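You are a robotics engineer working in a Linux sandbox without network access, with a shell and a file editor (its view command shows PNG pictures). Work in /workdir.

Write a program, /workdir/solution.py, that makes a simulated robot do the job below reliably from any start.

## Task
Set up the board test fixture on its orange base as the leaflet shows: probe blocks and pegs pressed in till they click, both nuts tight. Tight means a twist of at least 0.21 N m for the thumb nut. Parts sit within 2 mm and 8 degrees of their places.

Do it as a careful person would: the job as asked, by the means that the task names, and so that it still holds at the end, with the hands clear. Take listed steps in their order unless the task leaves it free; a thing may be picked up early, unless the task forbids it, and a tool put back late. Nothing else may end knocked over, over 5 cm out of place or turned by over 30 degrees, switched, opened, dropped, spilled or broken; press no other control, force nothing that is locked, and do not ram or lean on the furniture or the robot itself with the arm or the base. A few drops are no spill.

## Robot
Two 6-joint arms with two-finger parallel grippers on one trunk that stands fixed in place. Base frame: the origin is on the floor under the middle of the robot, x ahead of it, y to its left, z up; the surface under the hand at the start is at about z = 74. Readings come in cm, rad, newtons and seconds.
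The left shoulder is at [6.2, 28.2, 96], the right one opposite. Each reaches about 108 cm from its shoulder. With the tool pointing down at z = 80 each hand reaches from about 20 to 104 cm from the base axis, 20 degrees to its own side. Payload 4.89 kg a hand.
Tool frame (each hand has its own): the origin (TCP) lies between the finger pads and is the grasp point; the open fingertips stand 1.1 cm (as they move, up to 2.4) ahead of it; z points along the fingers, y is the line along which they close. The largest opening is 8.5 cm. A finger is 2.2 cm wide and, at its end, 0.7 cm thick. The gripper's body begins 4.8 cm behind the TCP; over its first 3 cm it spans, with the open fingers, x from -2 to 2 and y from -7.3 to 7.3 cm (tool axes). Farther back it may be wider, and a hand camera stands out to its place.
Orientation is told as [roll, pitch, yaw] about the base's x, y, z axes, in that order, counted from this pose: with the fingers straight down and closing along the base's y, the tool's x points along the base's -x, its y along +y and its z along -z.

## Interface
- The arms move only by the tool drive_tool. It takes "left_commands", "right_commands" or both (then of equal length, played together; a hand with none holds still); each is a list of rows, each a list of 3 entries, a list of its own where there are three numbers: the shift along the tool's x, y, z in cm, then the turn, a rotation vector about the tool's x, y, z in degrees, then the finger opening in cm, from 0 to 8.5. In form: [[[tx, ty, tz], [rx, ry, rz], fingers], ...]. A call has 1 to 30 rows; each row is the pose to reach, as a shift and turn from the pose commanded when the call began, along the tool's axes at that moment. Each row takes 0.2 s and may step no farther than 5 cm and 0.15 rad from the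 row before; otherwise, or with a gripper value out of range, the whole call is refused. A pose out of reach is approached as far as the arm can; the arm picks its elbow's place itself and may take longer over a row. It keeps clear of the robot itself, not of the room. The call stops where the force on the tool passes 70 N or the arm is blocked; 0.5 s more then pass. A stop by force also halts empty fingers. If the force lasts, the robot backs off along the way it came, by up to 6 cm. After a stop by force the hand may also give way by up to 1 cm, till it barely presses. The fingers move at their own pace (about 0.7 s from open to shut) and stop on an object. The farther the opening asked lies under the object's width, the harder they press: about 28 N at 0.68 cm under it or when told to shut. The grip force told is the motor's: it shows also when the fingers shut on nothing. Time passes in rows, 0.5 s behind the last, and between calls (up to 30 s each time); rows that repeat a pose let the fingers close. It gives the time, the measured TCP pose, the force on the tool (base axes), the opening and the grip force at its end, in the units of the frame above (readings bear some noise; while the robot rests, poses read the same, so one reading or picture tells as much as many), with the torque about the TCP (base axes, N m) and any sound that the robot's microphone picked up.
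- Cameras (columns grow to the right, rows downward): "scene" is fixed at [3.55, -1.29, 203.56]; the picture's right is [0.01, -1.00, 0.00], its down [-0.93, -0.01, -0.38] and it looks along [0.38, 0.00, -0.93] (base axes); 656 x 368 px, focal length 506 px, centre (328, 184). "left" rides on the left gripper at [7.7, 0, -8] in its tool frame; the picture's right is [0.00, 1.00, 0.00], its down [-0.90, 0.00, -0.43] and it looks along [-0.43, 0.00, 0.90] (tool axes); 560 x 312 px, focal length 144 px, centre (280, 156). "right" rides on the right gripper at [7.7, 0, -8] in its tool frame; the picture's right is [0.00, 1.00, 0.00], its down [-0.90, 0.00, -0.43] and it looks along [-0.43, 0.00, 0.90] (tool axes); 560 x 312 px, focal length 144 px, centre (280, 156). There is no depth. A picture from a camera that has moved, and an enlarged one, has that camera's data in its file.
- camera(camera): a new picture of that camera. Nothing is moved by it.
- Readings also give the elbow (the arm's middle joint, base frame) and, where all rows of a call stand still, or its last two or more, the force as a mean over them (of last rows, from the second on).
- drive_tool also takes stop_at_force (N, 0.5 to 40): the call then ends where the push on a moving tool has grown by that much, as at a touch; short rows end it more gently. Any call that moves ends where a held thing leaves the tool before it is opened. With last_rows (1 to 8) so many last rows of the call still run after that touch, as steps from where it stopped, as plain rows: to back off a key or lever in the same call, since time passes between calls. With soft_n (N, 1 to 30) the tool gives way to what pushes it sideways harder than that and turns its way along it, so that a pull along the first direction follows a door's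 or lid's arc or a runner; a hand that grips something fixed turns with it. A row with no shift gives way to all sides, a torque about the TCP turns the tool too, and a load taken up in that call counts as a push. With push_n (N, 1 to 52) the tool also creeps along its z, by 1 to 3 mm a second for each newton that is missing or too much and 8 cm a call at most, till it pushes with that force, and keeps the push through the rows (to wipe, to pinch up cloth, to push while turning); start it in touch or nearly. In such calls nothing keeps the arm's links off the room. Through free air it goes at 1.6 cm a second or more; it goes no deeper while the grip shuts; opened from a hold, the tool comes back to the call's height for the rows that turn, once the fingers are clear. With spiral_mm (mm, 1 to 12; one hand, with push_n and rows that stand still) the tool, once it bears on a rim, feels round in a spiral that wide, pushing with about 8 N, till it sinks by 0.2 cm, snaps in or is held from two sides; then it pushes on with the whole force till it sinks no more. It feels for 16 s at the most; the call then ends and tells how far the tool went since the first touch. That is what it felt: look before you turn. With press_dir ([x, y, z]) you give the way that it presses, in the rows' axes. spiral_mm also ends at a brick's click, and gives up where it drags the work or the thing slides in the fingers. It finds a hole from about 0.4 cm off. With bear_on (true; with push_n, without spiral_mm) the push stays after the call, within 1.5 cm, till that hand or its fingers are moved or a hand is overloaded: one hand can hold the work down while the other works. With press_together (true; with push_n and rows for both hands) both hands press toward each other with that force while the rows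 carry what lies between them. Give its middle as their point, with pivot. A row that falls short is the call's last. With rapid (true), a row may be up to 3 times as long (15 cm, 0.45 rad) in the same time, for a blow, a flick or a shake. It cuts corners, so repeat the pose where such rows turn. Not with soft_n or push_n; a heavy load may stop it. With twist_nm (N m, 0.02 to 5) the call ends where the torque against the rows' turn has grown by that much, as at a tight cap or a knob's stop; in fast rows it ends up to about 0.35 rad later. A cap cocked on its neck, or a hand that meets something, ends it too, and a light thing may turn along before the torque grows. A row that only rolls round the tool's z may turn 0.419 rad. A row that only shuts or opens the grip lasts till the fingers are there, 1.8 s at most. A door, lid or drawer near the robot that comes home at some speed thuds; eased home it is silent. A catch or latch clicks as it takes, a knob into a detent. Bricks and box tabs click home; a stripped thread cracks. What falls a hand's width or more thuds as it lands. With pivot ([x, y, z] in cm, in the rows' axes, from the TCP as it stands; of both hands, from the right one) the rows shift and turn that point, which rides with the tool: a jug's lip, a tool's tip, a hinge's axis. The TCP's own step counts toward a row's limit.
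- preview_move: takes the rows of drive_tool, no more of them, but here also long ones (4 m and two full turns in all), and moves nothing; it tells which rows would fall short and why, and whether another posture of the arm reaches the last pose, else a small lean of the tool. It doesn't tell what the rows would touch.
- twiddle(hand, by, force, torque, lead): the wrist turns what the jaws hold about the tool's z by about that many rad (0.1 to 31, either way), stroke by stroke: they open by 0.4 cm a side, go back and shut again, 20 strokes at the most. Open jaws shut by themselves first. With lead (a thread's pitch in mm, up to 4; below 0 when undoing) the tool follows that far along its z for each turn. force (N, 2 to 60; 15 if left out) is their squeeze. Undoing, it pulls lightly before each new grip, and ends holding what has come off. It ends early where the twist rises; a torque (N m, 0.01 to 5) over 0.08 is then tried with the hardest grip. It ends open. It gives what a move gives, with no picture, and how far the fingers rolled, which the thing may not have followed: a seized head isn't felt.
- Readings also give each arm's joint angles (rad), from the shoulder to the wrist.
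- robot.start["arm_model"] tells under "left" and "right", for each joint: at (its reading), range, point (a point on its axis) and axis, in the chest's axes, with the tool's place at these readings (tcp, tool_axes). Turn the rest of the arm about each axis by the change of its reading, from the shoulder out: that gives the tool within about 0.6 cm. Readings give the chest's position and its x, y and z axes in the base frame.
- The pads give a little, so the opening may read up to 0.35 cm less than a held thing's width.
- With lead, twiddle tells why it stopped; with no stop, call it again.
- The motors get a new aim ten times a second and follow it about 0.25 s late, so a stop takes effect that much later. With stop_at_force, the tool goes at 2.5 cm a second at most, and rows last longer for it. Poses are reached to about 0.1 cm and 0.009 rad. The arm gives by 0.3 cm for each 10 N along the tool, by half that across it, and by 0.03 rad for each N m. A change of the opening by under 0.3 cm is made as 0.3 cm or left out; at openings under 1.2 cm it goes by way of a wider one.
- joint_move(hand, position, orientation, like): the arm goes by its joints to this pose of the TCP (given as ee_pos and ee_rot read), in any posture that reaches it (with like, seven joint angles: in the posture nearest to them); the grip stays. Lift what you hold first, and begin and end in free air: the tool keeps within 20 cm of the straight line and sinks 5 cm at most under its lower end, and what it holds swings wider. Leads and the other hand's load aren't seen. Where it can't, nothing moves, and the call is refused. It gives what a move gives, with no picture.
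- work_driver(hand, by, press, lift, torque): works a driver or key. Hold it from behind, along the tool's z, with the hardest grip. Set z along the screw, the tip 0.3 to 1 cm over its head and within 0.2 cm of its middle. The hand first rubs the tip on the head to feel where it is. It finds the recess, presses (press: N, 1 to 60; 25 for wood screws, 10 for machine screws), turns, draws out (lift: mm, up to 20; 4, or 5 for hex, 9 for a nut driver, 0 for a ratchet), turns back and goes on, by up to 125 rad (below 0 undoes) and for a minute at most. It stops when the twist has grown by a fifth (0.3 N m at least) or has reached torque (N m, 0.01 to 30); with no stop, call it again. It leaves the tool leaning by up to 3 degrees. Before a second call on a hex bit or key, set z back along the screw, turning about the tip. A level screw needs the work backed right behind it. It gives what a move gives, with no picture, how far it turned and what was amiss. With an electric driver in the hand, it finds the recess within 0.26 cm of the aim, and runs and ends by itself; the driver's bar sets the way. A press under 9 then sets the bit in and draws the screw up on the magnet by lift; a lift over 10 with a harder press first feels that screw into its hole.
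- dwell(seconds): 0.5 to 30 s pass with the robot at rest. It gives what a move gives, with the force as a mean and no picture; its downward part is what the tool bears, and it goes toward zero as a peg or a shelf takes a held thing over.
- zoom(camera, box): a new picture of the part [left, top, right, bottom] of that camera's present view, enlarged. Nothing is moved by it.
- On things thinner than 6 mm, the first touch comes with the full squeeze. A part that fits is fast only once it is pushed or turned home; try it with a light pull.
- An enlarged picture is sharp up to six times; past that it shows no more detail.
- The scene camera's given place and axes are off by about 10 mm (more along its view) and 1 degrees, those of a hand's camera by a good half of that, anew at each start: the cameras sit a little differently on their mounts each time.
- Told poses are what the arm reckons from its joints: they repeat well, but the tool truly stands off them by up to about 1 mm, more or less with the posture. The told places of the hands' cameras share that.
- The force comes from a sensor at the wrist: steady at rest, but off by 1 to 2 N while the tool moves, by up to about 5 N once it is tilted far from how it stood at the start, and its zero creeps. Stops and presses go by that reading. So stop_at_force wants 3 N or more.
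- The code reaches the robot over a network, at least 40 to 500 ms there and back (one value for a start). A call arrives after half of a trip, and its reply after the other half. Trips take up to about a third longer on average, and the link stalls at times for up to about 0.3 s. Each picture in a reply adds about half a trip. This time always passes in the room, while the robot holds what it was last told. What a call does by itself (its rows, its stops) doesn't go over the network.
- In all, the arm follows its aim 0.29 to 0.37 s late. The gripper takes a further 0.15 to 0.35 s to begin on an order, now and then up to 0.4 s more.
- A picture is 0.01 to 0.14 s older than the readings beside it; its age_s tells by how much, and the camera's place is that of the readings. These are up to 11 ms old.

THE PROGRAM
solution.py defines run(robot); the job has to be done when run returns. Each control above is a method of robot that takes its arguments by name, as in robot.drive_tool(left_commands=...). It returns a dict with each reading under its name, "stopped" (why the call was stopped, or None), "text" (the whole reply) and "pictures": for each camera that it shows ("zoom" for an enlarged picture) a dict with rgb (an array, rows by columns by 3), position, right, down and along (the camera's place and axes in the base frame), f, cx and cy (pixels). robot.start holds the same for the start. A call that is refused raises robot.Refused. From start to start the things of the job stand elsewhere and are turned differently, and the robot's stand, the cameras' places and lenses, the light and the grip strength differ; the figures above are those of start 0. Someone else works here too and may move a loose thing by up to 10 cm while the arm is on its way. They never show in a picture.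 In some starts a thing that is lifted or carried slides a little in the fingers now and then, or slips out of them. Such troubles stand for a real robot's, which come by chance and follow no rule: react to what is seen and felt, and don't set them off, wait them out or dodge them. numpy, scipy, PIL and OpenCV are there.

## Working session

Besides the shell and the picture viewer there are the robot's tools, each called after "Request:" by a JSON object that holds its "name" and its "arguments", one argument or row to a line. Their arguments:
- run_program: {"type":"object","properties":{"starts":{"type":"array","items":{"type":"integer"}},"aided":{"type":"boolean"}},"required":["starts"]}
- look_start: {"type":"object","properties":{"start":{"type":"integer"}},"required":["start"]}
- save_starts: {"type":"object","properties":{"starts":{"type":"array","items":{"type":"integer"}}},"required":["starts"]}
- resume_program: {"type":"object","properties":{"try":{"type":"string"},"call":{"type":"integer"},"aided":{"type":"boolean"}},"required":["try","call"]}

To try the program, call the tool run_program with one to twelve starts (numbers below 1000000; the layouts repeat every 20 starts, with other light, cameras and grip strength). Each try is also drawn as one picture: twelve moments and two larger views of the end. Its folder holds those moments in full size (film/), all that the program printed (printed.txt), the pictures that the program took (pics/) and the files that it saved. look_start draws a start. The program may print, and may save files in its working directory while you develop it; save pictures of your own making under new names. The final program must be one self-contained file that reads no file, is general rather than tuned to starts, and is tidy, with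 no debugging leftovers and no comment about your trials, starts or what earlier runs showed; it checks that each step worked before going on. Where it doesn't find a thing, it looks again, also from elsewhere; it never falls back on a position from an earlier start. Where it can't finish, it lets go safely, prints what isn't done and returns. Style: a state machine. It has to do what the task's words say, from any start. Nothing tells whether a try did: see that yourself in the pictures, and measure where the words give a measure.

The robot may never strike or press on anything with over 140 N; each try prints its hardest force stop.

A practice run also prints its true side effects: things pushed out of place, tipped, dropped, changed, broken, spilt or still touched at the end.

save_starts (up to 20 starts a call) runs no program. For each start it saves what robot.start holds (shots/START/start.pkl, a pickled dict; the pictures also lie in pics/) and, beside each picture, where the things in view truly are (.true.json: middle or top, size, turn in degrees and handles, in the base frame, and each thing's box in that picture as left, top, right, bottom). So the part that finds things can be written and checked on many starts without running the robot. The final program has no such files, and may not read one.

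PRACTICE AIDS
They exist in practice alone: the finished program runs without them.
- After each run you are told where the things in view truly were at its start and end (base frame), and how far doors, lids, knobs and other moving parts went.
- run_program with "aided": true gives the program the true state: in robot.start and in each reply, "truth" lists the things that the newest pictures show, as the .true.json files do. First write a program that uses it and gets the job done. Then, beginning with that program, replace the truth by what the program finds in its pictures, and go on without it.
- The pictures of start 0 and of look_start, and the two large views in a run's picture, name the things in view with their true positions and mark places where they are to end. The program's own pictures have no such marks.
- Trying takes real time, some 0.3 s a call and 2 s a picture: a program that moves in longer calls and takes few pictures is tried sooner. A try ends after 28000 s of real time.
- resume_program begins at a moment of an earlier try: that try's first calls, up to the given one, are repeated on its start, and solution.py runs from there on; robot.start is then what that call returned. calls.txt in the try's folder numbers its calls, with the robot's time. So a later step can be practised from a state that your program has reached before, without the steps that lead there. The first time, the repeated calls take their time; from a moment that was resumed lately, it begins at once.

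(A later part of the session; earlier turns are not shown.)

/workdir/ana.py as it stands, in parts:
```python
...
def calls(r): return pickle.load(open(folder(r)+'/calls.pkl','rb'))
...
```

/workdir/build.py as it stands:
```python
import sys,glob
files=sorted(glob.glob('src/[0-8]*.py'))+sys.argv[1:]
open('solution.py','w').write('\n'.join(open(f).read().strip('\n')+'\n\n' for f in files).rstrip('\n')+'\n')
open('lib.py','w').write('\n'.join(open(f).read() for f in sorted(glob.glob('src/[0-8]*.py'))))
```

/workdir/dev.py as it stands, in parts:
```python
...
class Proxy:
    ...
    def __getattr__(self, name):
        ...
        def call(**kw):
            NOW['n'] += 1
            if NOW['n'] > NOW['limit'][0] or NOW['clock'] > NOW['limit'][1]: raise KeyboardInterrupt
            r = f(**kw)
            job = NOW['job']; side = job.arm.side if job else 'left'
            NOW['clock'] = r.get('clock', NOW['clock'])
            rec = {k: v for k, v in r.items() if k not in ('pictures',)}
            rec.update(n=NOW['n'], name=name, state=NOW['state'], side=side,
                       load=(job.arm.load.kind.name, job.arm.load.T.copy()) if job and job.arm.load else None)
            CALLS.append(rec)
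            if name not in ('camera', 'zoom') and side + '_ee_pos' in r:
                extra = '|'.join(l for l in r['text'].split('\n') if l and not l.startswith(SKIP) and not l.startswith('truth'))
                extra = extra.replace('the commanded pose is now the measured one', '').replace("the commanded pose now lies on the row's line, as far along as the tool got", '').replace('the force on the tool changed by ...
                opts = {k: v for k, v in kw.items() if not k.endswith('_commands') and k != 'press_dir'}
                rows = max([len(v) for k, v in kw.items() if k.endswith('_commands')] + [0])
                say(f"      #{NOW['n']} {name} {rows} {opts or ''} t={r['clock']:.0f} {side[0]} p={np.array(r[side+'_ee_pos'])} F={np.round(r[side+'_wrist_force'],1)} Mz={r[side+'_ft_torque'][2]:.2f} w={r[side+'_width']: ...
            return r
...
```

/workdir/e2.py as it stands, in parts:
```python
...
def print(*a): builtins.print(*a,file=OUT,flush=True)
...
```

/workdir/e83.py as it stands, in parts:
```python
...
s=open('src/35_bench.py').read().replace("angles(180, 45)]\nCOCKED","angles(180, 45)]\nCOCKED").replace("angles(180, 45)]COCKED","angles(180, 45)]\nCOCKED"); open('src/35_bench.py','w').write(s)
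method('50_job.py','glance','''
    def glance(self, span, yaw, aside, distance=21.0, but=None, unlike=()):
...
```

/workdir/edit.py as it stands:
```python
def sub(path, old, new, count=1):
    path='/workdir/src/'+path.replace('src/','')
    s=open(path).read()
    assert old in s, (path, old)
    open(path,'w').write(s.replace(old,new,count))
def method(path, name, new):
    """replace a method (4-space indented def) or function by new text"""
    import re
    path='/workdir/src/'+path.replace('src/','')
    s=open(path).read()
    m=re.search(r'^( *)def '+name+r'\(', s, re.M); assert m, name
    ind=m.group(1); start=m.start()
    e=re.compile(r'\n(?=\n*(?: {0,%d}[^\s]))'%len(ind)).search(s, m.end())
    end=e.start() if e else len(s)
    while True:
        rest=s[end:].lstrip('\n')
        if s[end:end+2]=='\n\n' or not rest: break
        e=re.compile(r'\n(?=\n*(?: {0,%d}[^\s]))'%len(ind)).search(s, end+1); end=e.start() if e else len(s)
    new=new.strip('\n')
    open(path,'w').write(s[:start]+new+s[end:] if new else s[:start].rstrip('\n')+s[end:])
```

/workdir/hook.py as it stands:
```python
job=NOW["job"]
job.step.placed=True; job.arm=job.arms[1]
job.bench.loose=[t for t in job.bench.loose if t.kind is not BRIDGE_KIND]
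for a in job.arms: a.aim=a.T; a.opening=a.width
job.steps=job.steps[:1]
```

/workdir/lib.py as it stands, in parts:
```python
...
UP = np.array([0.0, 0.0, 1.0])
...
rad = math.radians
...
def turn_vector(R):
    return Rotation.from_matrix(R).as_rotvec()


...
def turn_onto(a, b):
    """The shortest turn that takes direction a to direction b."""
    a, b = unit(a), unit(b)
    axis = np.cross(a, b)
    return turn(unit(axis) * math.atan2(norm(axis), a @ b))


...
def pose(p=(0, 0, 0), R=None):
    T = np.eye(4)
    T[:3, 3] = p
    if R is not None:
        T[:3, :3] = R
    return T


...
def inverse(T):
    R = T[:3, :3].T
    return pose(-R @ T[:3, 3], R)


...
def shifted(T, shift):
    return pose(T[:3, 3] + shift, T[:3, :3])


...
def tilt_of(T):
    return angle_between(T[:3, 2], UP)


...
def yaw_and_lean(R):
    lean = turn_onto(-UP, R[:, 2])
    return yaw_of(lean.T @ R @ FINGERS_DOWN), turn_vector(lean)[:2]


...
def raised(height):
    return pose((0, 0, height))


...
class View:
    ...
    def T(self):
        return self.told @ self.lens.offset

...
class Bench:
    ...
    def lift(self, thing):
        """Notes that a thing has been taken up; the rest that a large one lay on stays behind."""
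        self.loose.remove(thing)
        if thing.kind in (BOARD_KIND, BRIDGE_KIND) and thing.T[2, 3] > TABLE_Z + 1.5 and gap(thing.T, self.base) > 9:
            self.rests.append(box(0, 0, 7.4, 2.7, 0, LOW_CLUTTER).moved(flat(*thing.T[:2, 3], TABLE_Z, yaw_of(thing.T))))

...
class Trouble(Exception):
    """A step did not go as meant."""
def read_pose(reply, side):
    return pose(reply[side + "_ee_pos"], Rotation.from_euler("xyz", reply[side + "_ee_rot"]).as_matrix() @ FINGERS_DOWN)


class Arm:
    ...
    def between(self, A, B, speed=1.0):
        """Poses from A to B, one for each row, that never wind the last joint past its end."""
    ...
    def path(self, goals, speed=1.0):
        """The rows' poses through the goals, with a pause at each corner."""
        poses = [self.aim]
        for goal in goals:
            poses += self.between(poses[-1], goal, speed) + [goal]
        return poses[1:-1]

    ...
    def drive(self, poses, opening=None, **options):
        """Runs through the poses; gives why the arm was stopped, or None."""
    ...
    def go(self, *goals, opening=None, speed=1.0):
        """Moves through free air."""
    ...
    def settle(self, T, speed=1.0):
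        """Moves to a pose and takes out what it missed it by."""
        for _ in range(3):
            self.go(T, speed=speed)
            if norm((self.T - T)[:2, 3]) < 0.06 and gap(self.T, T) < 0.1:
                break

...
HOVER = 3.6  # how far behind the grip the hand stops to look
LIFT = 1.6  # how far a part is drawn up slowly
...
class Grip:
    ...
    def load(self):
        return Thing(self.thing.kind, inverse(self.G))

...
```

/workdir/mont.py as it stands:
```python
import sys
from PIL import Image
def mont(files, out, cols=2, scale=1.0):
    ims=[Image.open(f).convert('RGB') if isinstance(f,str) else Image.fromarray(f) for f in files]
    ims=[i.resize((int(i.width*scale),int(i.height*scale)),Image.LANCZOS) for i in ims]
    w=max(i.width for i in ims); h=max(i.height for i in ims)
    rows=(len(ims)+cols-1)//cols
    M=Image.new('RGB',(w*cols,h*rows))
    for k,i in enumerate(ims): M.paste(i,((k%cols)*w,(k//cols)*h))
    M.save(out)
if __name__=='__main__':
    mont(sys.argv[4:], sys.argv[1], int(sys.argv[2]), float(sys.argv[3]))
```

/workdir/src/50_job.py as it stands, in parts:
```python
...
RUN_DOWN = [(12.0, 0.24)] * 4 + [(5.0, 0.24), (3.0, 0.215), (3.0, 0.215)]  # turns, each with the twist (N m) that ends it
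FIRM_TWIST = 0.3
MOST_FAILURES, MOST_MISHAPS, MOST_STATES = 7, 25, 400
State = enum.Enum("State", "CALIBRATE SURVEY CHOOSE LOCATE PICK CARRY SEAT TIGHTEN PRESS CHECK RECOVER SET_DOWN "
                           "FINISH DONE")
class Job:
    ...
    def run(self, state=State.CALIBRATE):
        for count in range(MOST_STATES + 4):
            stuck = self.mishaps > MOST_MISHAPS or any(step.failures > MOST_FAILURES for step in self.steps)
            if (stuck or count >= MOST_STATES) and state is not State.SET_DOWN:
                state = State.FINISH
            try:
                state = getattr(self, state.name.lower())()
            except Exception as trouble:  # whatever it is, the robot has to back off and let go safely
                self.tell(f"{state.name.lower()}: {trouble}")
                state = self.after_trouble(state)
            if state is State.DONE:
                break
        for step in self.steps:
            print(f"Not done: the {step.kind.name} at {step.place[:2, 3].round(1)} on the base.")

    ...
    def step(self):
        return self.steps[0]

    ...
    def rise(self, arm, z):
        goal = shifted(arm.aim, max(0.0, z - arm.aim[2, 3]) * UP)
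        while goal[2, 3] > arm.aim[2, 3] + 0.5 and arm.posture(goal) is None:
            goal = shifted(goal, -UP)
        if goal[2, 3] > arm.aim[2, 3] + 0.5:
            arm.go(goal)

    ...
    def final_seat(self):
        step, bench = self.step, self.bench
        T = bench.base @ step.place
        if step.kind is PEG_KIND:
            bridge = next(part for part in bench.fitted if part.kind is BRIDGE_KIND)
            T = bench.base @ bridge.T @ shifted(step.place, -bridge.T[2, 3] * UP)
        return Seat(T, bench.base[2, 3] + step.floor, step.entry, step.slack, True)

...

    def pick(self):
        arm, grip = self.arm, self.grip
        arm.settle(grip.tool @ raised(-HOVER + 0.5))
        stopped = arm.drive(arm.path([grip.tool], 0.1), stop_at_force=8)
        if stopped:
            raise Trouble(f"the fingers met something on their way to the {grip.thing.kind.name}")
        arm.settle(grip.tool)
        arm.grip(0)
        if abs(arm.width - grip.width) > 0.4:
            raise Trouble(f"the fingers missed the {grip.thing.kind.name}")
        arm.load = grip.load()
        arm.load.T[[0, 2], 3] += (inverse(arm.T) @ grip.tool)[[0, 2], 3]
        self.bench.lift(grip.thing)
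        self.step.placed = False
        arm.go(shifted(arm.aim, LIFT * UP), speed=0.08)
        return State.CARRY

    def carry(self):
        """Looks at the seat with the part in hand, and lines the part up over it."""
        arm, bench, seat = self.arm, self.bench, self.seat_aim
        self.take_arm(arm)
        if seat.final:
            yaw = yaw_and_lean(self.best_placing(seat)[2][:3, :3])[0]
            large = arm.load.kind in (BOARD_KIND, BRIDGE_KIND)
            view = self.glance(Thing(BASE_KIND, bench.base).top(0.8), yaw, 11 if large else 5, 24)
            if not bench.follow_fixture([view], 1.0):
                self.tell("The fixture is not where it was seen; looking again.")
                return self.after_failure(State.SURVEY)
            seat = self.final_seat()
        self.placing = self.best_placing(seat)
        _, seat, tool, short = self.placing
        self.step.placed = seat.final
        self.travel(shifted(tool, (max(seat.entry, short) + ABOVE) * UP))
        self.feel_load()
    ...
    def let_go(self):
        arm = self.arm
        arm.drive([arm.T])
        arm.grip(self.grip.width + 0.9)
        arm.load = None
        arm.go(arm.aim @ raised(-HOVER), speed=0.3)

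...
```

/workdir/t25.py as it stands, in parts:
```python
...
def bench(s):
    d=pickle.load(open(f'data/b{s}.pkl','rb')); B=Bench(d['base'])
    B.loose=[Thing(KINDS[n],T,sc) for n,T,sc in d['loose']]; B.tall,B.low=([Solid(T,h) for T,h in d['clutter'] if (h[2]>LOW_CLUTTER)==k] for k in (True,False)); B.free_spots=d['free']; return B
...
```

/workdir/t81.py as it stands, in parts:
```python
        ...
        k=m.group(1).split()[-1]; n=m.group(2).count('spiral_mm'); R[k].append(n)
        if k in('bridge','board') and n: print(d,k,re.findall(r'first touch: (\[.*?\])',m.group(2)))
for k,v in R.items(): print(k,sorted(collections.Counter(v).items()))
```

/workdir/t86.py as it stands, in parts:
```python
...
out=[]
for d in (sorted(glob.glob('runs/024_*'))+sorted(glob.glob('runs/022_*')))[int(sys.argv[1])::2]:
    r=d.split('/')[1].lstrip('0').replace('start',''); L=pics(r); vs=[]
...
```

```bash
cd /workdir && cut -c1-240 runs/026_start75/log.txt
```

```text
== choose [bridge 17] t=0 cpu=0 call=279
== check [bridge 17] t=0 cpu=0 call=279
      #280 pic 0 right
    misfit: 1.4943357322285473 bridge [66.22  1.43 84.88] yaw -147.7 tilt 8.0 score 0.70
      #281 drive_tool 5  t=521 r p=[71.94 -3.17 95.11] F=[0.1 0.1 0.3] Mz=0.01 w=6.16 g=0 
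      #282 pic 1 right
    misfit: 1.4041451782135232 bridge [66.24  1.46 84.79] yaw -147.7 tilt 7.9 score 0.73
!! The bridge isn't home yet.
    plan: True right bridge at [66.18  1.42 84.29] tilt 0 w 5.2 open 7.4 cost 0.06 final True [66.1   1.29 83.4 ]
== locate [bridge 17] t=521 cpu=1 call=282
      #283 drive_tool 3  t=523 r p=[71.96 -3.11 96.46] F=[ 0.6 -0.3  0.2] Mz=0.00 w=6.16 g=0 
      #284 pic 2 right
    refit: True bridge [66.25  1.48 84.79] yaw -147.8 tilt 7.9 score 0.90
    plan: True right bridge at [66.2   1.44 84.29] tilt 0 w 5.2 open 7.4 cost 0.06 final True [66.1   1.29 83.4 ]
      #285 drive_tool 5  t=526 r p=[66.75  1.9  89.48] F=[0.6 0.1 0.2] Mz=0.01 w=7.49 g=0 
      #286 pic 3 right
    refit: True bridge [66.25  1.47 84.78] yaw -147.8 tilt 7.7 score 0.87
== pick [bridge 17] t=526 cpu=1 call=286
      #287 drive_tool 1  t=527 r p=[66.69  1.78 88.98] F=[ 0.3 -0.1  0.4] Mz=0.01 w=7.45 g=0 
      #288 drive_tool 7 {'stop_at_force': 8} t=529 r p=[66.39  1.51 85.93] F=[0.6 0.1 0.7] Mz=0.02 w=7.45 g=0 
      #289 drive_tool 1  t=530 r p=[66.39  1.51 85.93] F=[ 0.4 -0.1  0.8] Mz=0.02 w=7.45 g=0 
      #290 drive_tool 1  t=533 r p=[66.35  1.56 85.94] F=[0.4 0.3 1.2] Mz=0.04 w=5.21 g=26 
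      #291 drive_tool 5  t=534 r p=[66.35  1.51 86.78] F=[  2.2   2.2 -16.1] Mz=0.05 w=5.21 g=27 
== carry [bridge 17] t=534 cpu=1 call=291
      #292 drive_tool 6  t=537 r p=[73.44 -6.84 93.09] F=[  0.3  -0.2 -20.2] Mz=0.01 w=5.21 g=26 
      #293 pic 4 right
    follow_base: False [66.1   1.29 77.2 ] yaw -147.2 tilt 0.0
!! The fixture is not where it was seen; looking again.
== survey [bridge 17] t=537 cpu=1 call=293
      #294 drive_tool 17  t=542 r p=[ 37.74 -49.98 103.66] F=[1.1 0.4 0.2] Mz=0.02 w=0.25 g=1 heard: thud|stopped in row 17 (right hand): the held thing left the tool; 
!! survey: the right arm was stopped: stopped in row 17 (right hand): the held thing left the tool; the commanded pose is now the measured one
== recover [bridge 17] t=542 cpu=1 call=294
      #295 dwell 0 {'seconds': 1.0} t=544 r p=[ 37.72 -49.97 103.66] F=[0.8 0.3 0.5] Mz=0.01 w=0.00 g=19 
      #296 drive_tool 1  t=547 r p=[ 37.78 -50.09 103.57] F=[0.6 0.2 0.5] Mz=0.02 w=7.45 g=0 
      #297 drive_tool 3  t=548 r p=[ 37.73 -50.1  107.17] F=[0.6 0.2 0.1] Mz=0.00 w=7.45 g=0 
== survey [bridge 17] t=548 cpu=1 call=297
      #298 drive_tool 3  t=550 r p=[ 38.05 -50.01 103.95] F=[0.8 0.  1.1] Mz=0.03 w=7.45 g=0 
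      #299 drive_tool 11  t=553 r p=[ 47.78 -36.67  97.99] F=[0.7 0.4 0.8] Mz=0.01 w=7.45 g=0 
      #300 pic 5 left
      #301 pic 6 right
      #302 drive_tool 3  t=555 r p=[ 58.8  -36.67  98.  ] F=[ 0.5 -0.1  0.4] Mz=0.02 w=7.45 g=0 
      #303 pic 7 left
      #304 pic 8 right
      #305 drive_tool 3  t=557 r p=[ 69.78 -36.61  98.01] F=[ 0.4 -0.1  0.4] Mz=0.02 w=7.45 g=0 
      #306 pic 9 left
      #307 pic 10 right
      #308 drive_tool 3  t=560 r p=[ 80.73 -36.66  98.09] F=[0.6 0.2 0.5] Mz=0.01 w=7.45 g=0 
      #309 pic 11 left
      #310 pic 12 right
      #311 drive_tool 5  t=563 r p=[ 80.86 -16.76  98.03] F=[1.1 0.1 0.9] Mz=0.02 w=7.45 g=0 
      #312 pic 13 left
      #313 pic 14 right
      #314 drive_tool 3  t=566 r p=[ 69.89 -16.61  97.94] F=[0.5 0.1 0.5] Mz=0.00 w=7.45 g=0 
      #315 pic 15 left
      #316 pic 16 right
      #317 drive_tool 3  t=568 r p=[ 58.83 -16.66  97.97] F=[0.6 0.2 0.4] Mz=0.00 w=7.45 g=0 
      #318 pic 17 left
      #319 pic 18 right
      #320 drive_tool 3  t=570 r p=[ 47.84 -16.68  97.97] F=[0.9 0.  0.6] Mz=-0.01 w=7.45 g=0 
      #321 pic 19 left
      #322 pic 20 right
    follow_base: False [66.1   1.29 77.2 ] yaw -147.2 tilt 0.0
    take_stock: 
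        tray [59.2  26.55 77.9 ] yaw 1.6 tilt 0.0 0.84
        bridge [57.98 49.61 76.8 ] yaw 0.0 tilt 0.0 0.38
        plate [ 53.06 -19.68  74.8 ] yaw 0.1 tilt 0.0 0.56
== choose [bridge 17] t=570 cpu=10 call=322
    plan: False
!! No bridge is within reach; looking again.
== survey [bridge 17] t=570 cpu=12 call=322
      #323 drive_tool 11  t=583 r p=[ 38.02 -49.93 104.02] F=[1.3 0.2 0.7] Mz=0.00 w=7.45 g=0 
      #324 drive_tool 8  t=587 r p=[ 65.56 -28.7   98.03] F=[0.6 0.5 0.4] Mz=0.01 w=7.45 g=0 
      #325 pic 21 left
      #326 pic 22 right
      #327 drive_tool 3  t=590 r p=[ 75.48 -28.63  97.91] F=[0.6 0.3 0.3] Mz=0.02 w=7.45 g=0 
      #328 pic 23 left
      #329 pic 24 right
      #330 drive_tool 3  t=592 r p=[ 86.69 -28.69  97.98] F=[1.1 0.1 0.3] Mz=0.02 w=7.45 g=0 
      #331 pic 25 left
      #332 pic 26 right
      #333 drive_tool 2  t=594 r p=[ 92.62 -29.31  97.95] F=[0.5 0.3 0.1] Mz=0.03 w=7.45 g=0 
      #334 pic 27 left
      #335 pic 28 right
      #336 drive_tool 4  t=597 r p=[ 88.2  -11.82  97.97] F=[0.7 0.2 0.7] Mz=0.01 w=7.45 g=0 
      #337 pic 29 left
      #338 pic 30 right
      #339 drive_tool 2  t=600 r p=[86.65 -8.71 98.  ] F=[0.8 0.  0.7] Mz=0.01 w=7.45 g=0 
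      #340 pic 31 left
      #341 pic 32 right
      #342 drive_tool 3  t=602 r p=[75.58 -8.73 97.99] F=[0.7 0.1 0.6] Mz=0.00 w=7.45 g=0 
      #343 pic 33 left
      #344 pic 34 right
      #345 drive_tool 3  t=604 r p=[65.57 -8.77 97.92] F=[1.  0.4 0.8] Mz=0.00 w=7.45 g=0 
      #346 pic 35 left
      #347 pic 36 right
    follow_base: False [86.91 -3.69 77.2 ] yaw 176.7 tilt 0.0
    take_stock: 
        tray [59.22 26.55 77.9 ] yaw 1.9 tilt 0.0 0.74
        bridge [61.1  50.02 76.8 ] yaw -1.3 tilt 0.0 0.38
        plate [ 53.69 -19.72  74.8 ] yaw -0.1 tilt 0.0 0.66
== choose [bridge 17] t=604 cpu=21 call=347
    plan: False
!! No bridge is within reach; looking again.
== survey [bridge 17] t=604 cpu=22 call=347
      #348 drive_tool 14  t=619 r p=[ 38.03 -50.04 104.06] F=[0.5 0.3 1.1] Mz=-0.01 w=7.45 g=0 
      #349 drive_tool 1  t=620 r p=[ 38.08 -50.05 104.07] F=[0.9 0.6 0.7] Mz=-0.01 w=7.45 g=0 
      #350 drive_tool 9  t=624 r p=[ 71.69 -34.74  98.9 ] F=[0.4 0.4 1. ] Mz=0.00 w=7.45 g=0 
      #351 pic 37 left
      #352 pic 38 right
      #353 drive_tool 3  t=626 r p=[ 84.64 -34.71  98.95] F=[0.3 0.1 1.1] Mz=0.01 w=7.45 g=0 
      #354 pic 39 left
      #355 pic 40 right
      #356 drive_tool 2  t=628 r p=[ 92.67 -35.19  98.94] F=[0.7 0.3 0.7] Mz=0.00 w=7.45 g=0 
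      #357 pic 41 left
      #358 pic 42 right
      #359 drive_tool 4  t=630 r p=[ 89.02 -17.56  99.02] F=[0.3 0.  0.6] Mz=-0.01 w=7.45 g=0 
      #360 pic 43 left
      #361 pic 44 right
      #362 drive_tool 2  t=633 r p=[ 84.63 -14.71  99.07] F=[0.8 0.2 0.6] Mz=0.01 w=7.45 g=0 
      #363 pic 45 left
      #364 pic 46 right
      #365 drive_tool 3  t=636 r p=[ 71.65 -14.75  98.99] F=[1.  0.1 0.9] Mz=0.01 w=7.45 g=0 
      #366 pic 47 left
      #367 pic 48 right
    follow_base: False [86.91 -3.69 77.2 ] yaw 176.7 tilt 0.0
    take_stock: 
        tray [59.22 26.56 77.9 ] yaw 1.7 tilt 0.0 0.71
        bridge [75.19 55.16 76.8 ] yaw 80.3 tilt 0.0 0.37
== choose [bridge 17] t=636 cpu=31 call=367
    plan: False
!! No bridge is within reach; looking again.
== survey [bridge 17] t=636 cpu=32 call=367
      #368 drive_tool 14  t=651 r p=[ 38.04 -50.08 103.95] F=[1.2 0.6 1. ] Mz=0.00 w=7.45 g=0 
      #369 drive_tool 8  t=654 r p=[ 68.55 -41.73  97.93] F=[0.8 0.6 1.1] Mz=0.03 w=7.45 g=0 
      #370 pic 49 left
      #371 pic 50 right
      #372 drive_tool 3  t=656 r p=[ 79.58 -41.61  97.96] F=[0.8 0.5 0.7] Mz=0.02 w=7.45 g=0 
      #373 pic 51 left
      #374 pic 52 right
      #375 drive_tool 3  t=658 r p=[ 90.6  -41.58  97.98] F=[0.7 0.6 0.9] Mz=0.01 w=7.45 g=0 
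      #376 pic 53 left
      #377 pic 54 right
      #378 drive_tool 1  t=660 r p=[ 93.61 -41.69  98.  ] F=[0.6 0.4 1.2] Mz=-0.01 w=7.45 g=0 
      #379 pic 55 left
      #380 pic 56 right
      #381 drive_tool 4  t=663 r p=[ 91.8  -23.65  97.97] F=[0.9 0.5 0.7] Mz=0.00 w=7.45 g=0 
      #382 pic 57 left
      #383 pic 58 right
      #384 drive_tool 1  t=664 r p=[ 90.55 -21.77  97.96] F=[0.9 0.3 0.7] Mz=0.02 w=7.45 g=0 
      #385 pic 59 left
      #386 pic 60 right
      #387 drive_tool 3  t=667 r p=[ 79.75 -21.72  97.92] F=[0.8 0.6 1. ] Mz=0.01 w=7.45 g=0 
      #388 pic 61 left
      #389 pic 62 right
      #390 drive_tool 3  t=670 r p=[ 68.58 -21.73  97.94] F=[1.  0.1 0.7] Mz=0.00 w=7.45 g=0 
      #391 pic 63 left
      #392 pic 64 right
    follow_base: False [86.91 -3.69 77.2 ] yaw 176.7 tilt 0.0
    take_stock: 
        tray [59.2  26.62 77.9 ] yaw 1.7 tilt 0.0 0.92
== choose [bridge 17] t=670 cpu=41 call=392
!! No bridge is in sight; looking again.
== survey [bridge 17] t=670 cpu=41 call=392
      #393 drive_tool 13  t=683 r p=[ 38.   -49.98 103.99] F=[1.1 0.3 0.9] Mz=0.01 w=7.45 g=0 
      #394 drive_tool 8  t=686 r p=[ 65.63 -28.78  97.93] F=[0.8 0.2 1. ] Mz=0.01 w=7.45 g=0 
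      #395 pic 65 left
      #396 pic 66 right
      #397 drive_tool 3  t=689 r p=[ 75.45 -28.72  98.01] F=[1.1 0.6 1.4] Mz=0.01 w=7.45 g=0 
      #398 pic 67 left
      #399 pic 68 right
      #400 drive_tool 3  t=691 r p=[ 86.62 -28.78  98.03] F=[1.1 0.6 0.7] Mz=0.02 w=7.45 g=0 
      #401 pic 69 left
      #402 pic 70 right
      #403 drive_tool 2  t=693 r p=[ 92.57 -29.29  98.1 ] F=[0.5 0.8 1.4] Mz=0.00 w=7.45 g=0 
      #404 pic 71 left
      #405 pic 72 right
      #406 drive_tool 4  t=696 r p=[ 88.22 -11.86  97.94] F=[0.9 0.6 1.3] Mz=0.01 w=7.45 g=0 
      #407 pic 73 left
      #408 pic 74 right
      #409 drive_tool 2  t=699 r p=[86.66 -8.76 98.01] F=[0.6 0.3 1.4] Mz=0.01 w=7.45 g=0 
      #410 pic 75 left
      #411 pic 76 right
      #412 drive_tool 3  t=702 r p=[75.65 -8.65 97.92] F=[0.8 0.7 1.3] Mz=0.01 w=7.45 g=0 
      #413 pic 77 left
      #414 pic 78 right
      #415 drive_tool 3  t=704 r p=[65.61 -8.7  97.95] F=[0.7 0.8 1.4] Mz=0.00 w=7.45 g=0 
      #416 pic 79 left
      #417 pic 80 right
    follow_base: False [86.91 -3.69 77.2 ] yaw 176.7 tilt 0.0
    take_stock: 
        tray [59.22 26.54 77.9 ] yaw 1.9 tilt 0.0 0.74
        bridge [56.12 50.84 75.  ] yaw 175.0 tilt 0.0 0.35
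        plate [ 53.69 -19.73  74.8 ] yaw 0.0 tilt 0.0 0.62
== choose [bridge 17] t=704 cpu=50 call=417
    plan: False
!! No bridge is within reach; looking again.
== finish [bridge 17] t=704 cpu=51 call=417
      #418 drive_tool 1  t=715 r p=[65.63 -8.69 97.93] F=[1.2 0.9 1.6] Mz=0.00 w=7.45 g=0 
      #419 drive_tool 1  t=716 r p=[65.62 -8.69 99.99] F=[0.6 0.9 0.9] Mz=0.00 w=7.45 g=0 
      #420 drive_tool 11  t=719 r p=[ 38.04 -50.01 103.92] F=[0.6 0.8 1.4] Mz=0.01 w=7.45 g=0 
END left 1 clock 719.4
```

```bash
cd /workdir && cat > t87.py <<'E'
from ana import *
for kind in ('bridge','board'):
  print(kind)
  for d in (sorted(glob.glob('runs/024_*'))+sorted(glob.glob('runs/022_*'))):
    r=d.split('/')[1].lstrip('0').replace('start',''); C=[c for c in calls(r) if c['state']=='seat' and c['load'] and c['load'][0]==kind]
    if not C: continue
    s=C[0]['side']; Ts=[read_pose(c,s) for c in C]
    k=next(i for i,c in enumerate(C) if c['stopped'] or i==len(C)-1)
    A=Ts[max(k-1,0)]; B=Ts[-1]; D=inverse(A)@B
    sp=[c['text'].split('first touch:')[1].split('\n')[0] for c in C if 'first touch' in c['text']]
    print(r,s[0],'yaw %4.0f'%np.degrees(yaw_and_lean(A[:3,:3])[0]),'d',D[:2,3],'turn',np.degrees(turn_vector(D[:3,:3])),'z0 %.2f z %.2f'%(Ts[k][2,3],B[2,3]),'M',np.array(C[k][s+'_ft_torque'])@A[:3,:3],len(sp))
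E
python t87.py
```

```text
bridge
24_60 r yaw   90 d [0. 0.] turn [ 0.   -0.    0.34] z0 84.58 z 84.58 M [-0.12 -0.03 -0.02] 0
24_61 l yaw   90 d [-0.01  0.01] turn [ 0.12  0.92 -0.17] z0 85.09 z 84.59 M [-0.03  0.1  -0.02] 1
24_63 r yaw   -2 d [-0.12 -0.08] turn [-0.    0.4   0.34] z0 87.36 z 84.61 M [ 0.07 -0.06 -0.01] 2
24_64 r yaw   90 d [-0.01 -0.  ] turn [0. 0. 0.] z0 84.59 z 84.59 M [-0.18  0.08 -0.03] 0
24_66 r yaw  -90 d [-0.02 -0.03] turn [-0.4  -1.49 -0.29] z0 85.09 z 84.59 M [-0.05  0.   -0.02] 1
24_67 r yaw   90 d [0.2  0.03] turn [ 0.29  0.11 -0.29] z0 85.57 z 84.59 M [-0.06 -0.05 -0.01] 1
24_71 r yaw   90 d [-0.1   0.15] turn [ 0.12 -0.17  0.4 ] z0 87.29 z 84.53 M [0.12 0.03 0.01] 2
24_72 r yaw   92 d [-0.04  0.05] turn [0.17 0.8  0.23] z0 85.12 z 84.62 M [ 0.04 -0.22  0.01] 1
24_74 r yaw  -90 d [0.08 0.03] turn [-0.29  0.17 -0.11] z0 85.13 z 84.60 M [-0.04  0.   -0.03] 1
24_75 r yaw   33 d [-0.24  0.25] turn [-0.23 -0.11  1.03] z0 86.44 z 85.87 M [-0.04 -0.01 -0.03] 3
24_77 l yaw  -45 d [ 0.13 -0.09] turn [-0.   -0.97 -0.28] z0 85.01 z 84.48 M [ 0.01 -0.13 -0.01] 1
22_21 l yaw   90 d [-0.01  0.09] turn [ 0.12 -1.03  0.35] z0 86.46 z 84.53 M [-0.13 -0.36 -0.09] 2
22_22 r yaw   -5 d [ 0.02 -0.13] turn [-0.23  1.03  0.4 ] z0 85.47 z 84.69 M [ 0.01 -0.06  0.07] 1
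22_25 r yaw  -88 d [-0.17 -0.07] turn [-0.   -0.52 -0.17] z0 85.59 z 84.60 M [0.03 0.03 0.01] 1
22_27 r yaw  -90 d [-0.04 -0.15] turn [ 0.11  0.   -0.46] z0 85.36 z 84.47 M [-0.03  0.05  0.  ] 1
22_28 r yaw    0 d [-0.1  -0.06] turn [ 0.06 -0.23  0.11] z0 85.61 z 84.59 M [ 0.03 -0.21 -0.01] 1
22_29 r yaw  -90 d [-0.19  0.04] turn [-0.23  0.17 -0.06] z0 85.57 z 84.57 M [ 0.19 -0.1  -0.02] 1
22_30 r yaw   82 d [-0.01  0.06] turn [-0.28 -0.29  0.52] z0 85.13 z 84.59 M [-0.09  0.1  -0.03] 1
22_32 r yaw   93 d [-0.13 -0.08] turn [ 0.17 -0.   -0.17] z0 85.53 z 84.56 M [-0.02 -0.03 -0.02] 1
22_33 r yaw   11 d [-0.03  0.13] turn [ 0.29 -0.11 -0.06] z0 87.25 z 84.56 M [-0.2  -0.11 -0.04] 1
22_36 r yaw  -90 d [-0.11  0.06] turn [-0.12  0.11 -0.29] z0 85.58 z 84.57 M [-0.1   0.04 -0.03] 1
22_38 r yaw  -90 d [0.01 0.11] turn [ 0.12 -0.06  0.11] z0 85.17 z 84.61 M [-0.    0.24  0.01] 1
board
24_60 r yaw   91 d [0. 0.] turn [0. 0. 0.] z0 82.59 z 82.59 M [-0.07 -0.03 -0.02] 0
24_61 r yaw   90 d [0. 0.] turn [0. 0. 0.] z0 82.57 z 82.57 M [ 0.12  0.1  -0.02] 0
24_63 r yaw   -2 d [0.02 0.01] turn [-0.11  0.23 -0.  ] z0 82.93 z 82.92 M [-0.04 -0.12 -0.03] 1
24_64 r yaw   90 d [0. 0.] turn [0. 0. 0.] z0 82.67 z 82.67 M [-0.13 -0.03 -0.02] 0
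24_66 r yaw  -90 d [ 0. -0.] turn [0. 0. 0.] z0 82.55 z 82.55 M [-0.06 -0.04 -0.04] 0
24_67 r yaw  -90 d [-0.01  0.  ] turn [0. 0. 0.] z0 82.56 z 82.56 M [ 0.08 -0.01  0.02] 0
24_71 r yaw   90 d [0. 0.] turn [0. 0. 0.] z0 82.69 z 82.69 M [ 0.03 -0.09  0.01] 0
24_72 r yaw   92 d [0. 0.] turn [0. 0. 0.] z0 82.53 z 82.53 M [ 0.03 -0.07  0.01] 0
24_74 r yaw  -90 d [ 0.01 -0.  ] turn [ 0.11 -0.   -0.  ] z0 82.57 z 82.57 M [0.   0.03 0.01] 0
24_75 r yaw   33 d [0.   0.01] turn [0. 0. 0.] z0 82.58 z 82.58 M [-0.06 -0.02 -0.01] 0
24_77 l yaw  -45 d [0. 0.] turn [0. 0. 0.] z0 82.65 z 82.65 M [ 0.02  0.08 -0.02] 0
24_79 r yaw   -0 d [0.   0.01] turn [0. 0. 0.] z0 82.66 z 82.66 M [-0.06 -0.06  0.  ] 0
22_21 r yaw   90 d [ 0.   -0.03] turn [ 0.    0.29 -0.06] z0 82.56 z 82.56 M [ 0.26  0.01 -0.02] 0
22_22 r yaw   -6 d [0. 0.] turn [0. 0. 0.] z0 82.69 z 82.69 M [-0.05  0.01  0.02] 0
22_25 r yaw  -87 d [0.13 0.06] turn [-0.12  0.06  0.11] z0 83.05 z 83.01 M [-0.02  0.11 -0.02] 1
22_27 r yaw  -90 d [0. 0.] turn [0. 0. 0.] z0 82.64 z 82.64 M [-0.   -0.02  0.  ] 0
22_28 r yaw -180 d [0. 0.] turn [0. 0. 0.] z0 82.67 z 82.67 M [-0.03  0.12 -0.01] 0
22_29 r yaw  -90 d [-0.01  0.  ] turn [0. 0. 0.] z0 82.63 z 82.63 M [ 0.12  0.01 -0.01] 0
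22_30 r yaw   81 d [0. 0.] turn [0. 0. 0.] z0 82.63 z 82.63 M [-0.1  -0.05 -0.02] 0
22_32 r yaw   93 d [0. 0.] turn [0. 0. 0.] z0 82.64 z 82.64 M [ 0.01  0.04 -0.03] 0
22_33 r yaw   11 d [0. 0.] turn [0. 0. 0.] z0 82.70 z 82.70 M [ 0.02 -0.03 -0.  ] 0
22_36 r yaw  -90 d [0. 0.] turn [0. 0. 0.] z0 82.69 z 82.69 M [-0.09  0.09 -0.04] 0
22_38 r yaw  -90 d [0. 0.] turn [0. 0. 0.] z0 82.59 z 82.59 M [-0.04  0.06  0.  ] 0
```

```bash
cd /workdir && cat > e84.py <<'E'
from edit import *
method('50_job.py','pick','''
    def pick(self):
        arm, grip, name = self.arm, self.grip, self.grip.thing.kind.name
        arm.settle(grip.tool @ raised(-HOVER + 0.5))
        if arm.drive(arm.path([grip.tool], 0.1), stop_at_force=8):
            raise Trouble(f"the fingers met something on their way to the {name}")
        arm.settle(grip.tool)
        unloaded = arm.force[2]
        arm.grip(0)
        if abs(arm.width - grip.width) > 0.4:
            raise Trouble(f"the fingers missed the {name}")
        arm.load = grip.load()
        arm.load.T[[0, 2], 3] += (inverse(arm.T) @ grip.tool)[[0, 2], 3]
        for goal in self.way_out():
            arm.go(goal, speed=0.08)
            if arm.force[2] < unloaded - STUCK:
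                arm.drive(arm.path([grip.tool], 0.08), stop_at_force=30)
                self.let_go()
                raise Trouble(f"the {name} is stuck")
        self.bench.lift(grip.thing)
        self.step.placed = False
        return State.CARRY

    def way_out(self):
        """The poses by which the gripped part is drawn up; one that sits askew in its place is levelled on the way."""
        arm, goals = self.arm, [self.arm.aim]
        part = arm.aim @ arm.load.T
        if self.step.placed and tilt_of(part) < rad(15):
            seat = self.final_seat()
            level = pose((*part[:2, 3], max(part[2, 3], seat.T[2, 3] + seat.entry)), turn_onto(part[:3, 2], UP) @ part[:3, :3])
            goals = arm.between(arm.aim, level @ inverse(arm.load.T), 0.2)
        return goals[not self.step.placed:] + [shifted(goals[-1], LIFT * UP)]
''')
sub('50_job.py','FIRM_TWIST = 0.3\n','FIRM_TWIST = 0.3\nSTUCK = 8.0  # a pull (N) that is more than any part weighs\n')
E
python e84.py && python build.py dev.py; grep -h -B1 "^== carry" runs/02[2-4]*/log.txt | grep -o "F=\[[^]]*\]" | sed 's/F=\[//; s/\]//' | awk '{print $3}' | sort -n | sed -n '1,6p;$p' | tr '\n' ' '
```

```text
-4.3 -3.7 -3.7 -3.7 -3.7 -3.7 3.1 
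```

Request:
{"name": "resume_program", "arguments": {
  "try": "024_start75",
  "call": 301,
  "aided": true
}}

```text
start 75: the program ran to its end; ended at 569 s after 34 calls; force stops 0; side effects: none; picture: runs/027_start75/film.png
truly, at the start (base frame, cm): fixture base middle [66.1, 1.5, 79.6], turned -147.0 degrees; support post middle [52.4, 26.4, 79.0], turned -88.0 degrees; support post middle [57.0, 26.5, 79.0], turned -88.0 degrees; support post middle [61.5, 26.7, 79.0], turned -88.0 degrees; support post middle [66.1, 26.8, 79.0], turned -88.0 degrees; main board middle [72.4, -23.9, 76.2], turned 173.0 degrees; pressure bridge middle [49.2, 3.0, 76.3], turned -92.0 degrees; spacer sleeve middle [72.1, 17.9, 76.6], turned -126.0 degrees; spacer sleeve middle [44.1, -16.6, 76.6], turned 5.0 degrees; blue probe block middle [52.5, 21.9, 78.7], turned -88.0 degrees; red probe block middle [57.1, 22.0, 78.7], turned -88.0 degrees; green probe block middle [61.7, 22.2, 78.7], turned -88.0 degrees; yellow probe block middle [66.3, 22.3, 78.7], turned -88.0 degrees; pressure peg middle [40.9, 3.3, 74.5], turned 150.0 degrees; pressure peg middle [75.6, 39.8, 74.6], turned 119.0 degrees; pressure peg middle [42.6, 12.4, 74.6], turned -43.0 degrees
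truly, at the end (base frame, cm): fixture base middle [66.1, 1.5, 79.6], turned -147.0 degrees; support post middle [62.2, -3.5, 78.2], turned -87.0 degrees; support post middle [59.9, 0.0, 78.2], turned -87.0 degrees; support post middle [70.0, 6.5, 78.2], turned -87.0 degrees; main board middle [66.1, 1.4, 80.3], turned -147.0 degrees; pressure bridge middle [66.1, 1.5, 82.9], turned -147.0 degrees; spacer sleeve middle [73.8, 6.5, 79.8], turned -114.0 degrees; spacer sleeve middle [58.3, -3.4, 79.8], turned 1.0 degrees; green probe block middle [62.9, 0.4, 77.9], turned -147.0 degrees; yellow probe block middle [66.6, 2.8, 77.9], turned -147.0 degrees; pressure peg middle [40.9, 3.3, 74.5], turned 150.0 degrees; pressure peg middle [75.6, 39.8, 74.6], turned 119.0 degrees; pressure peg middle [42.6, 12.4, 74.6], turned -43.0 degrees; pressure peg middle [45.5, 36.5, 74.6], turned -135.0 degrees; thumb nut middle [42.0, -5.4, 74.7], turned -176.0 degrees; thumb nut middle [40.4, -25.4, 74.7], turned -25.0 degrees
```

```bash
cd /workdir && cut -c1-240 runs/027_start75/log.txt | head -60
```

```text
== choose [bridge 17] t=0 cpu=0 call=279
== check [bridge 17] t=0 cpu=0 call=279
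      #280 pic 0 right
    misfit: 1.4889413480757738 bridge [66.22  1.43 84.88] yaw -147.6 tilt 8.0 score 0.69
      #281 drive_tool 5  t=521 r p=[71.93 -3.19 95.07] F=[0.1 0.3 0.4] Mz=0.02 w=6.16 g=0 
      #282 pic 1 right
    misfit: 1.4135822352958027 bridge [66.24  1.45 84.8 ] yaw -147.7 tilt 7.9 score 0.73
!! The bridge isn't home yet.
    plan: True right bridge at [66.18  1.41 84.3 ] tilt 0 w 5.2 open 7.4 cost 0.06 final True [66.1   1.29 83.4 ]
== locate [bridge 17] t=521 cpu=1 call=282
      #283 drive_tool 3  t=523 r p=[72.02 -3.06 96.47] F=[0.4 0.1 0.4] Mz=-0.01 w=6.16 g=0 
      #284 pic 2 right
    refit: True bridge [66.25  1.48 84.8 ] yaw -147.8 tilt 7.9 score 0.91
    plan: True right bridge at [66.2   1.44 84.3 ] tilt 0 w 5.2 open 7.4 cost 0.06 final True [66.1   1.29 83.4 ]
      #285 drive_tool 5  t=525 r p=[66.76  1.87 89.5 ] F=[0.5 0.  0.5] Mz=0.01 w=7.45 g=0 
      #286 pic 3 right
    refit: True bridge [66.25  1.48 84.78] yaw -147.8 tilt 7.6 score 0.87
== pick [bridge 17] t=525 cpu=1 call=286
      #287 drive_tool 1  t=527 r p=[66.71  1.77 89.02] F=[0.3 0.1 0.5] Mz=0.02 w=7.45 g=0 
      #288 drive_tool 7 {'stop_at_force': 8} t=529 r p=[66.29  1.54 85.91] F=[0.6 0.1 0.2] Mz=0.01 w=7.45 g=0 
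      #289 drive_tool 1  t=530 r p=[66.29  1.54 85.92] F=[0.7 0.3 0.4] Mz=0.00 w=7.45 g=0 
      #290 drive_tool 1  t=531 r p=[66.45  1.54 85.93] F=[ 0.4 -0.1  0.4] Mz=0.00 w=7.49 g=0 
      #291 drive_tool 1  t=532 r p=[66.44  1.55 85.93] F=[ 0.6 -0.1  0.2] Mz=-0.01 w=7.49 g=0 
      #292 drive_tool 1  t=534 r p=[66.39  1.59 85.93] F=[ 0.7 -0.1  0.1] Mz=-0.01 w=5.21 g=27 
      #293 drive_tool 3  t=536 r p=[66.35  1.58 86.09] F=[ 0.5  0.2 -2.1] Mz=0.02 w=5.21 g=27 
      #294 drive_tool 3  t=537 r p=[66.3   1.5  86.36] F=[-1.9  0.3 -3. ] Mz=0.13 w=5.21 g=26 
      #295 drive_tool 3  t=538 r p=[66.28  1.48 86.72] F=[-2.4  0.7 -2.9] Mz=0.16 w=5.21 g=27 
      #296 drive_tool 3  t=540 r p=[66.25  1.46 87.02] F=[-3.4 -0.7 -3.5] Mz=0.12 w=5.21 g=27 
      #297 drive_tool 3  t=541 r p=[66.21  1.45 87.32] F=[-2.4  0.6 -2.6] Mz=0.17 w=5.21 g=27 
      #298 drive_tool 5  t=543 r p=[66.32  1.54 89.1 ] F=[ 0.6  0.1 -2.4] Mz=0.00 w=5.21 g=27 
== carry [bridge 17] t=543 cpu=1 call=298
      #299 drive_tool 5  t=545 r p=[73.43 -6.96 92.37] F=[ 0.4  0.7 -2.3] Mz=-0.01 w=5.21 g=26 
      #300 pic 4 right
    follow_base: True [66.12  1.33 77.2 ] yaw -147.3 tilt 0.0
      #301 drive_tool 5  t=547 r p=[66.1   1.35 88.17] F=[ 0.6  0.4 -1.4] Mz=0.02 w=5.21 g=26 
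== seat [bridge 17] t=547 cpu=1 call=301
      #302 drive_tool 1  t=548 r p=[66.12  1.33 87.97] F=[ 0.7  0.2 -1.7] Mz=0.00 w=5.21 g=27 
      #303 drive_tool 23 {'stop_at_force': 7} t=552 r p=[66.11  1.39 86.4 ] F=[-0.4  1.3 -2.8] Mz=-0.12 w=5.21 g=26 stopped in row 14 (right hand): force; 
      #304 drive_tool 2 {'push_n': 8, 'spiral_mm': 4} t=556 r p=[66.06  1.47 84.5 ] F=[ 1.1 -0.4 -0.3] Mz=0.05 w=5.21 g=27 the right tool went since the first touch: [-0.07, 0.08, -1.23]|stopped in row 2 (right hand): it sank and bears agai
      #305 drive_tool 2 {'stop_at_force': 7} t=557 r p=[66.04  1.47 84.58] F=[ 1.4  0.5 -0.5] Mz=0.05 w=5.21 g=27 
      #306 drive_tool 1 {'stop_at_force': 7} t=558 r p=[66.04  1.46 84.59] F=[1.3 0.7 0.4] Mz=0.03 w=5.21 g=27 
      #307 drive_tool 1  t=559 r p=[66.04  1.46 84.6 ] F=[ 1.6  0.7 -1.4] Mz=0.02 w=5.21 g=27 
      #308 drive_tool 1  t=560 r p=[66.04  1.46 84.61] F=[0.8 0.2 0.5] Mz=0.02 w=6.16 g=0 
      #309 drive_tool 3  t=562 r p=[66.06  1.45 88.19] F=[ 1.1 -0.1  0.2] Mz=-0.02 w=6.16 g=0 
== check [bridge 17] t=562 cpu=1 call=309
      #310 pic 5 right
    misfit: 0.0757344343739458 bridge [66.12  1.4  83.37] yaw -147.4 tilt 0.0 score 0.85
== choose [ 18] t=562 cpu=1 call=310
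== finish [ 18] t=562 cpu=1 call=310
      #311 drive_tool 3  t=565 r p=[65.98  1.37 99.89] F=[0.5 0.  0.7] Mz=0.00 w=6.16 g=0 
      #312 drive_tool 13  t=569 r p=[ 38.04 -50.02 103.94] F=[0.9 0.1 0.5] Mz=0.00 w=6.16 g=0 
END left 0 clock 568.9
```

```bash
cd /workdir && rm -f hook.py RESUME && cat > e85.py <<'E'
from edit import *
method('50_job.py','pick','''
    def pick(self):
        arm, grip, name = self.arm, self.grip, self.grip.thing.kind.name
        arm.settle(grip.tool @ raised(-HOVER + 0.5))
        if arm.drive(arm.path([grip.tool], 0.1), stop_at_force=8):
            raise Trouble(f"the fingers met something on their way to the {name}")
        arm.settle(grip.tool)
        arm.grip(0)
        if abs(arm.width - grip.width) > 0.4:
            raise Trouble(f"the fingers missed the {name}")
        arm.load = grip.load()
        arm.load.T[[0, 2], 3] += (inverse(arm.T) @ grip.tool)[[0, 2], 3]
        self.draw_up()
        self.bench.lift(grip.thing)
        return State.CARRY
''')
method('50_job.py','way_out','''
    def draw_up(self):
        """Lifts the held part slowly. Out of its place it is levelled on the way, and let go again if it is stuck."""
        arm, start, goals = self.arm, self.arm.aim, []
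        part = start @ arm.load.T
        if self.step.placed and tilt_of(part) < rad(15):
            seat = self.final_seat()
            level = pose((*part[:2, 3], max(part[2, 3], seat.T[2, 3] + seat.entry)), turn_onto(part[:3, 2], UP) @ part[:3, :3])
            goals = arm.between(start, level @ inverse(arm.load.T), 0.2)
        for goal in goals + [shifted(([start] + goals)[-1], LIFT * UP)]:
            arm.go(goal, speed=0.08)
            if arm.force[2] < -STUCK:
                arm.drive(arm.path([start], 0.08), stop_at_force=30)
                self.let_go()
                raise Trouble(f"the {self.grip.thing.kind.name} is stuck")
        self.step.placed = False
''')
sub('50_job.py','STUCK = 8.0','STUCK = 9.0')
sub('50_job.py','''            self.step.placed = False
            self.rise(arm, self.bench.base''','''            self.draw_up()
            self.rise(arm, self.bench.base''')
sub('50_job.py','''            stuck = self.mishaps > MOST_MISHAPS or any(step.failures > MOST_FAILURES for step in self.steps)
            if (stuck or count >= MOST_STATES) and state is not State.SET_DOWN:
''','''            failed = state is not State.RECOVER and any(step.failures > MOST_FAILURES for step in self.steps)
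            if (failed or self.mishaps > MOST_MISHAPS or count >= MOST_STATES) and state is not State.SET_DOWN:
''')
E
python e85.py && python build.py dev.py
```

```text
(no output)
```

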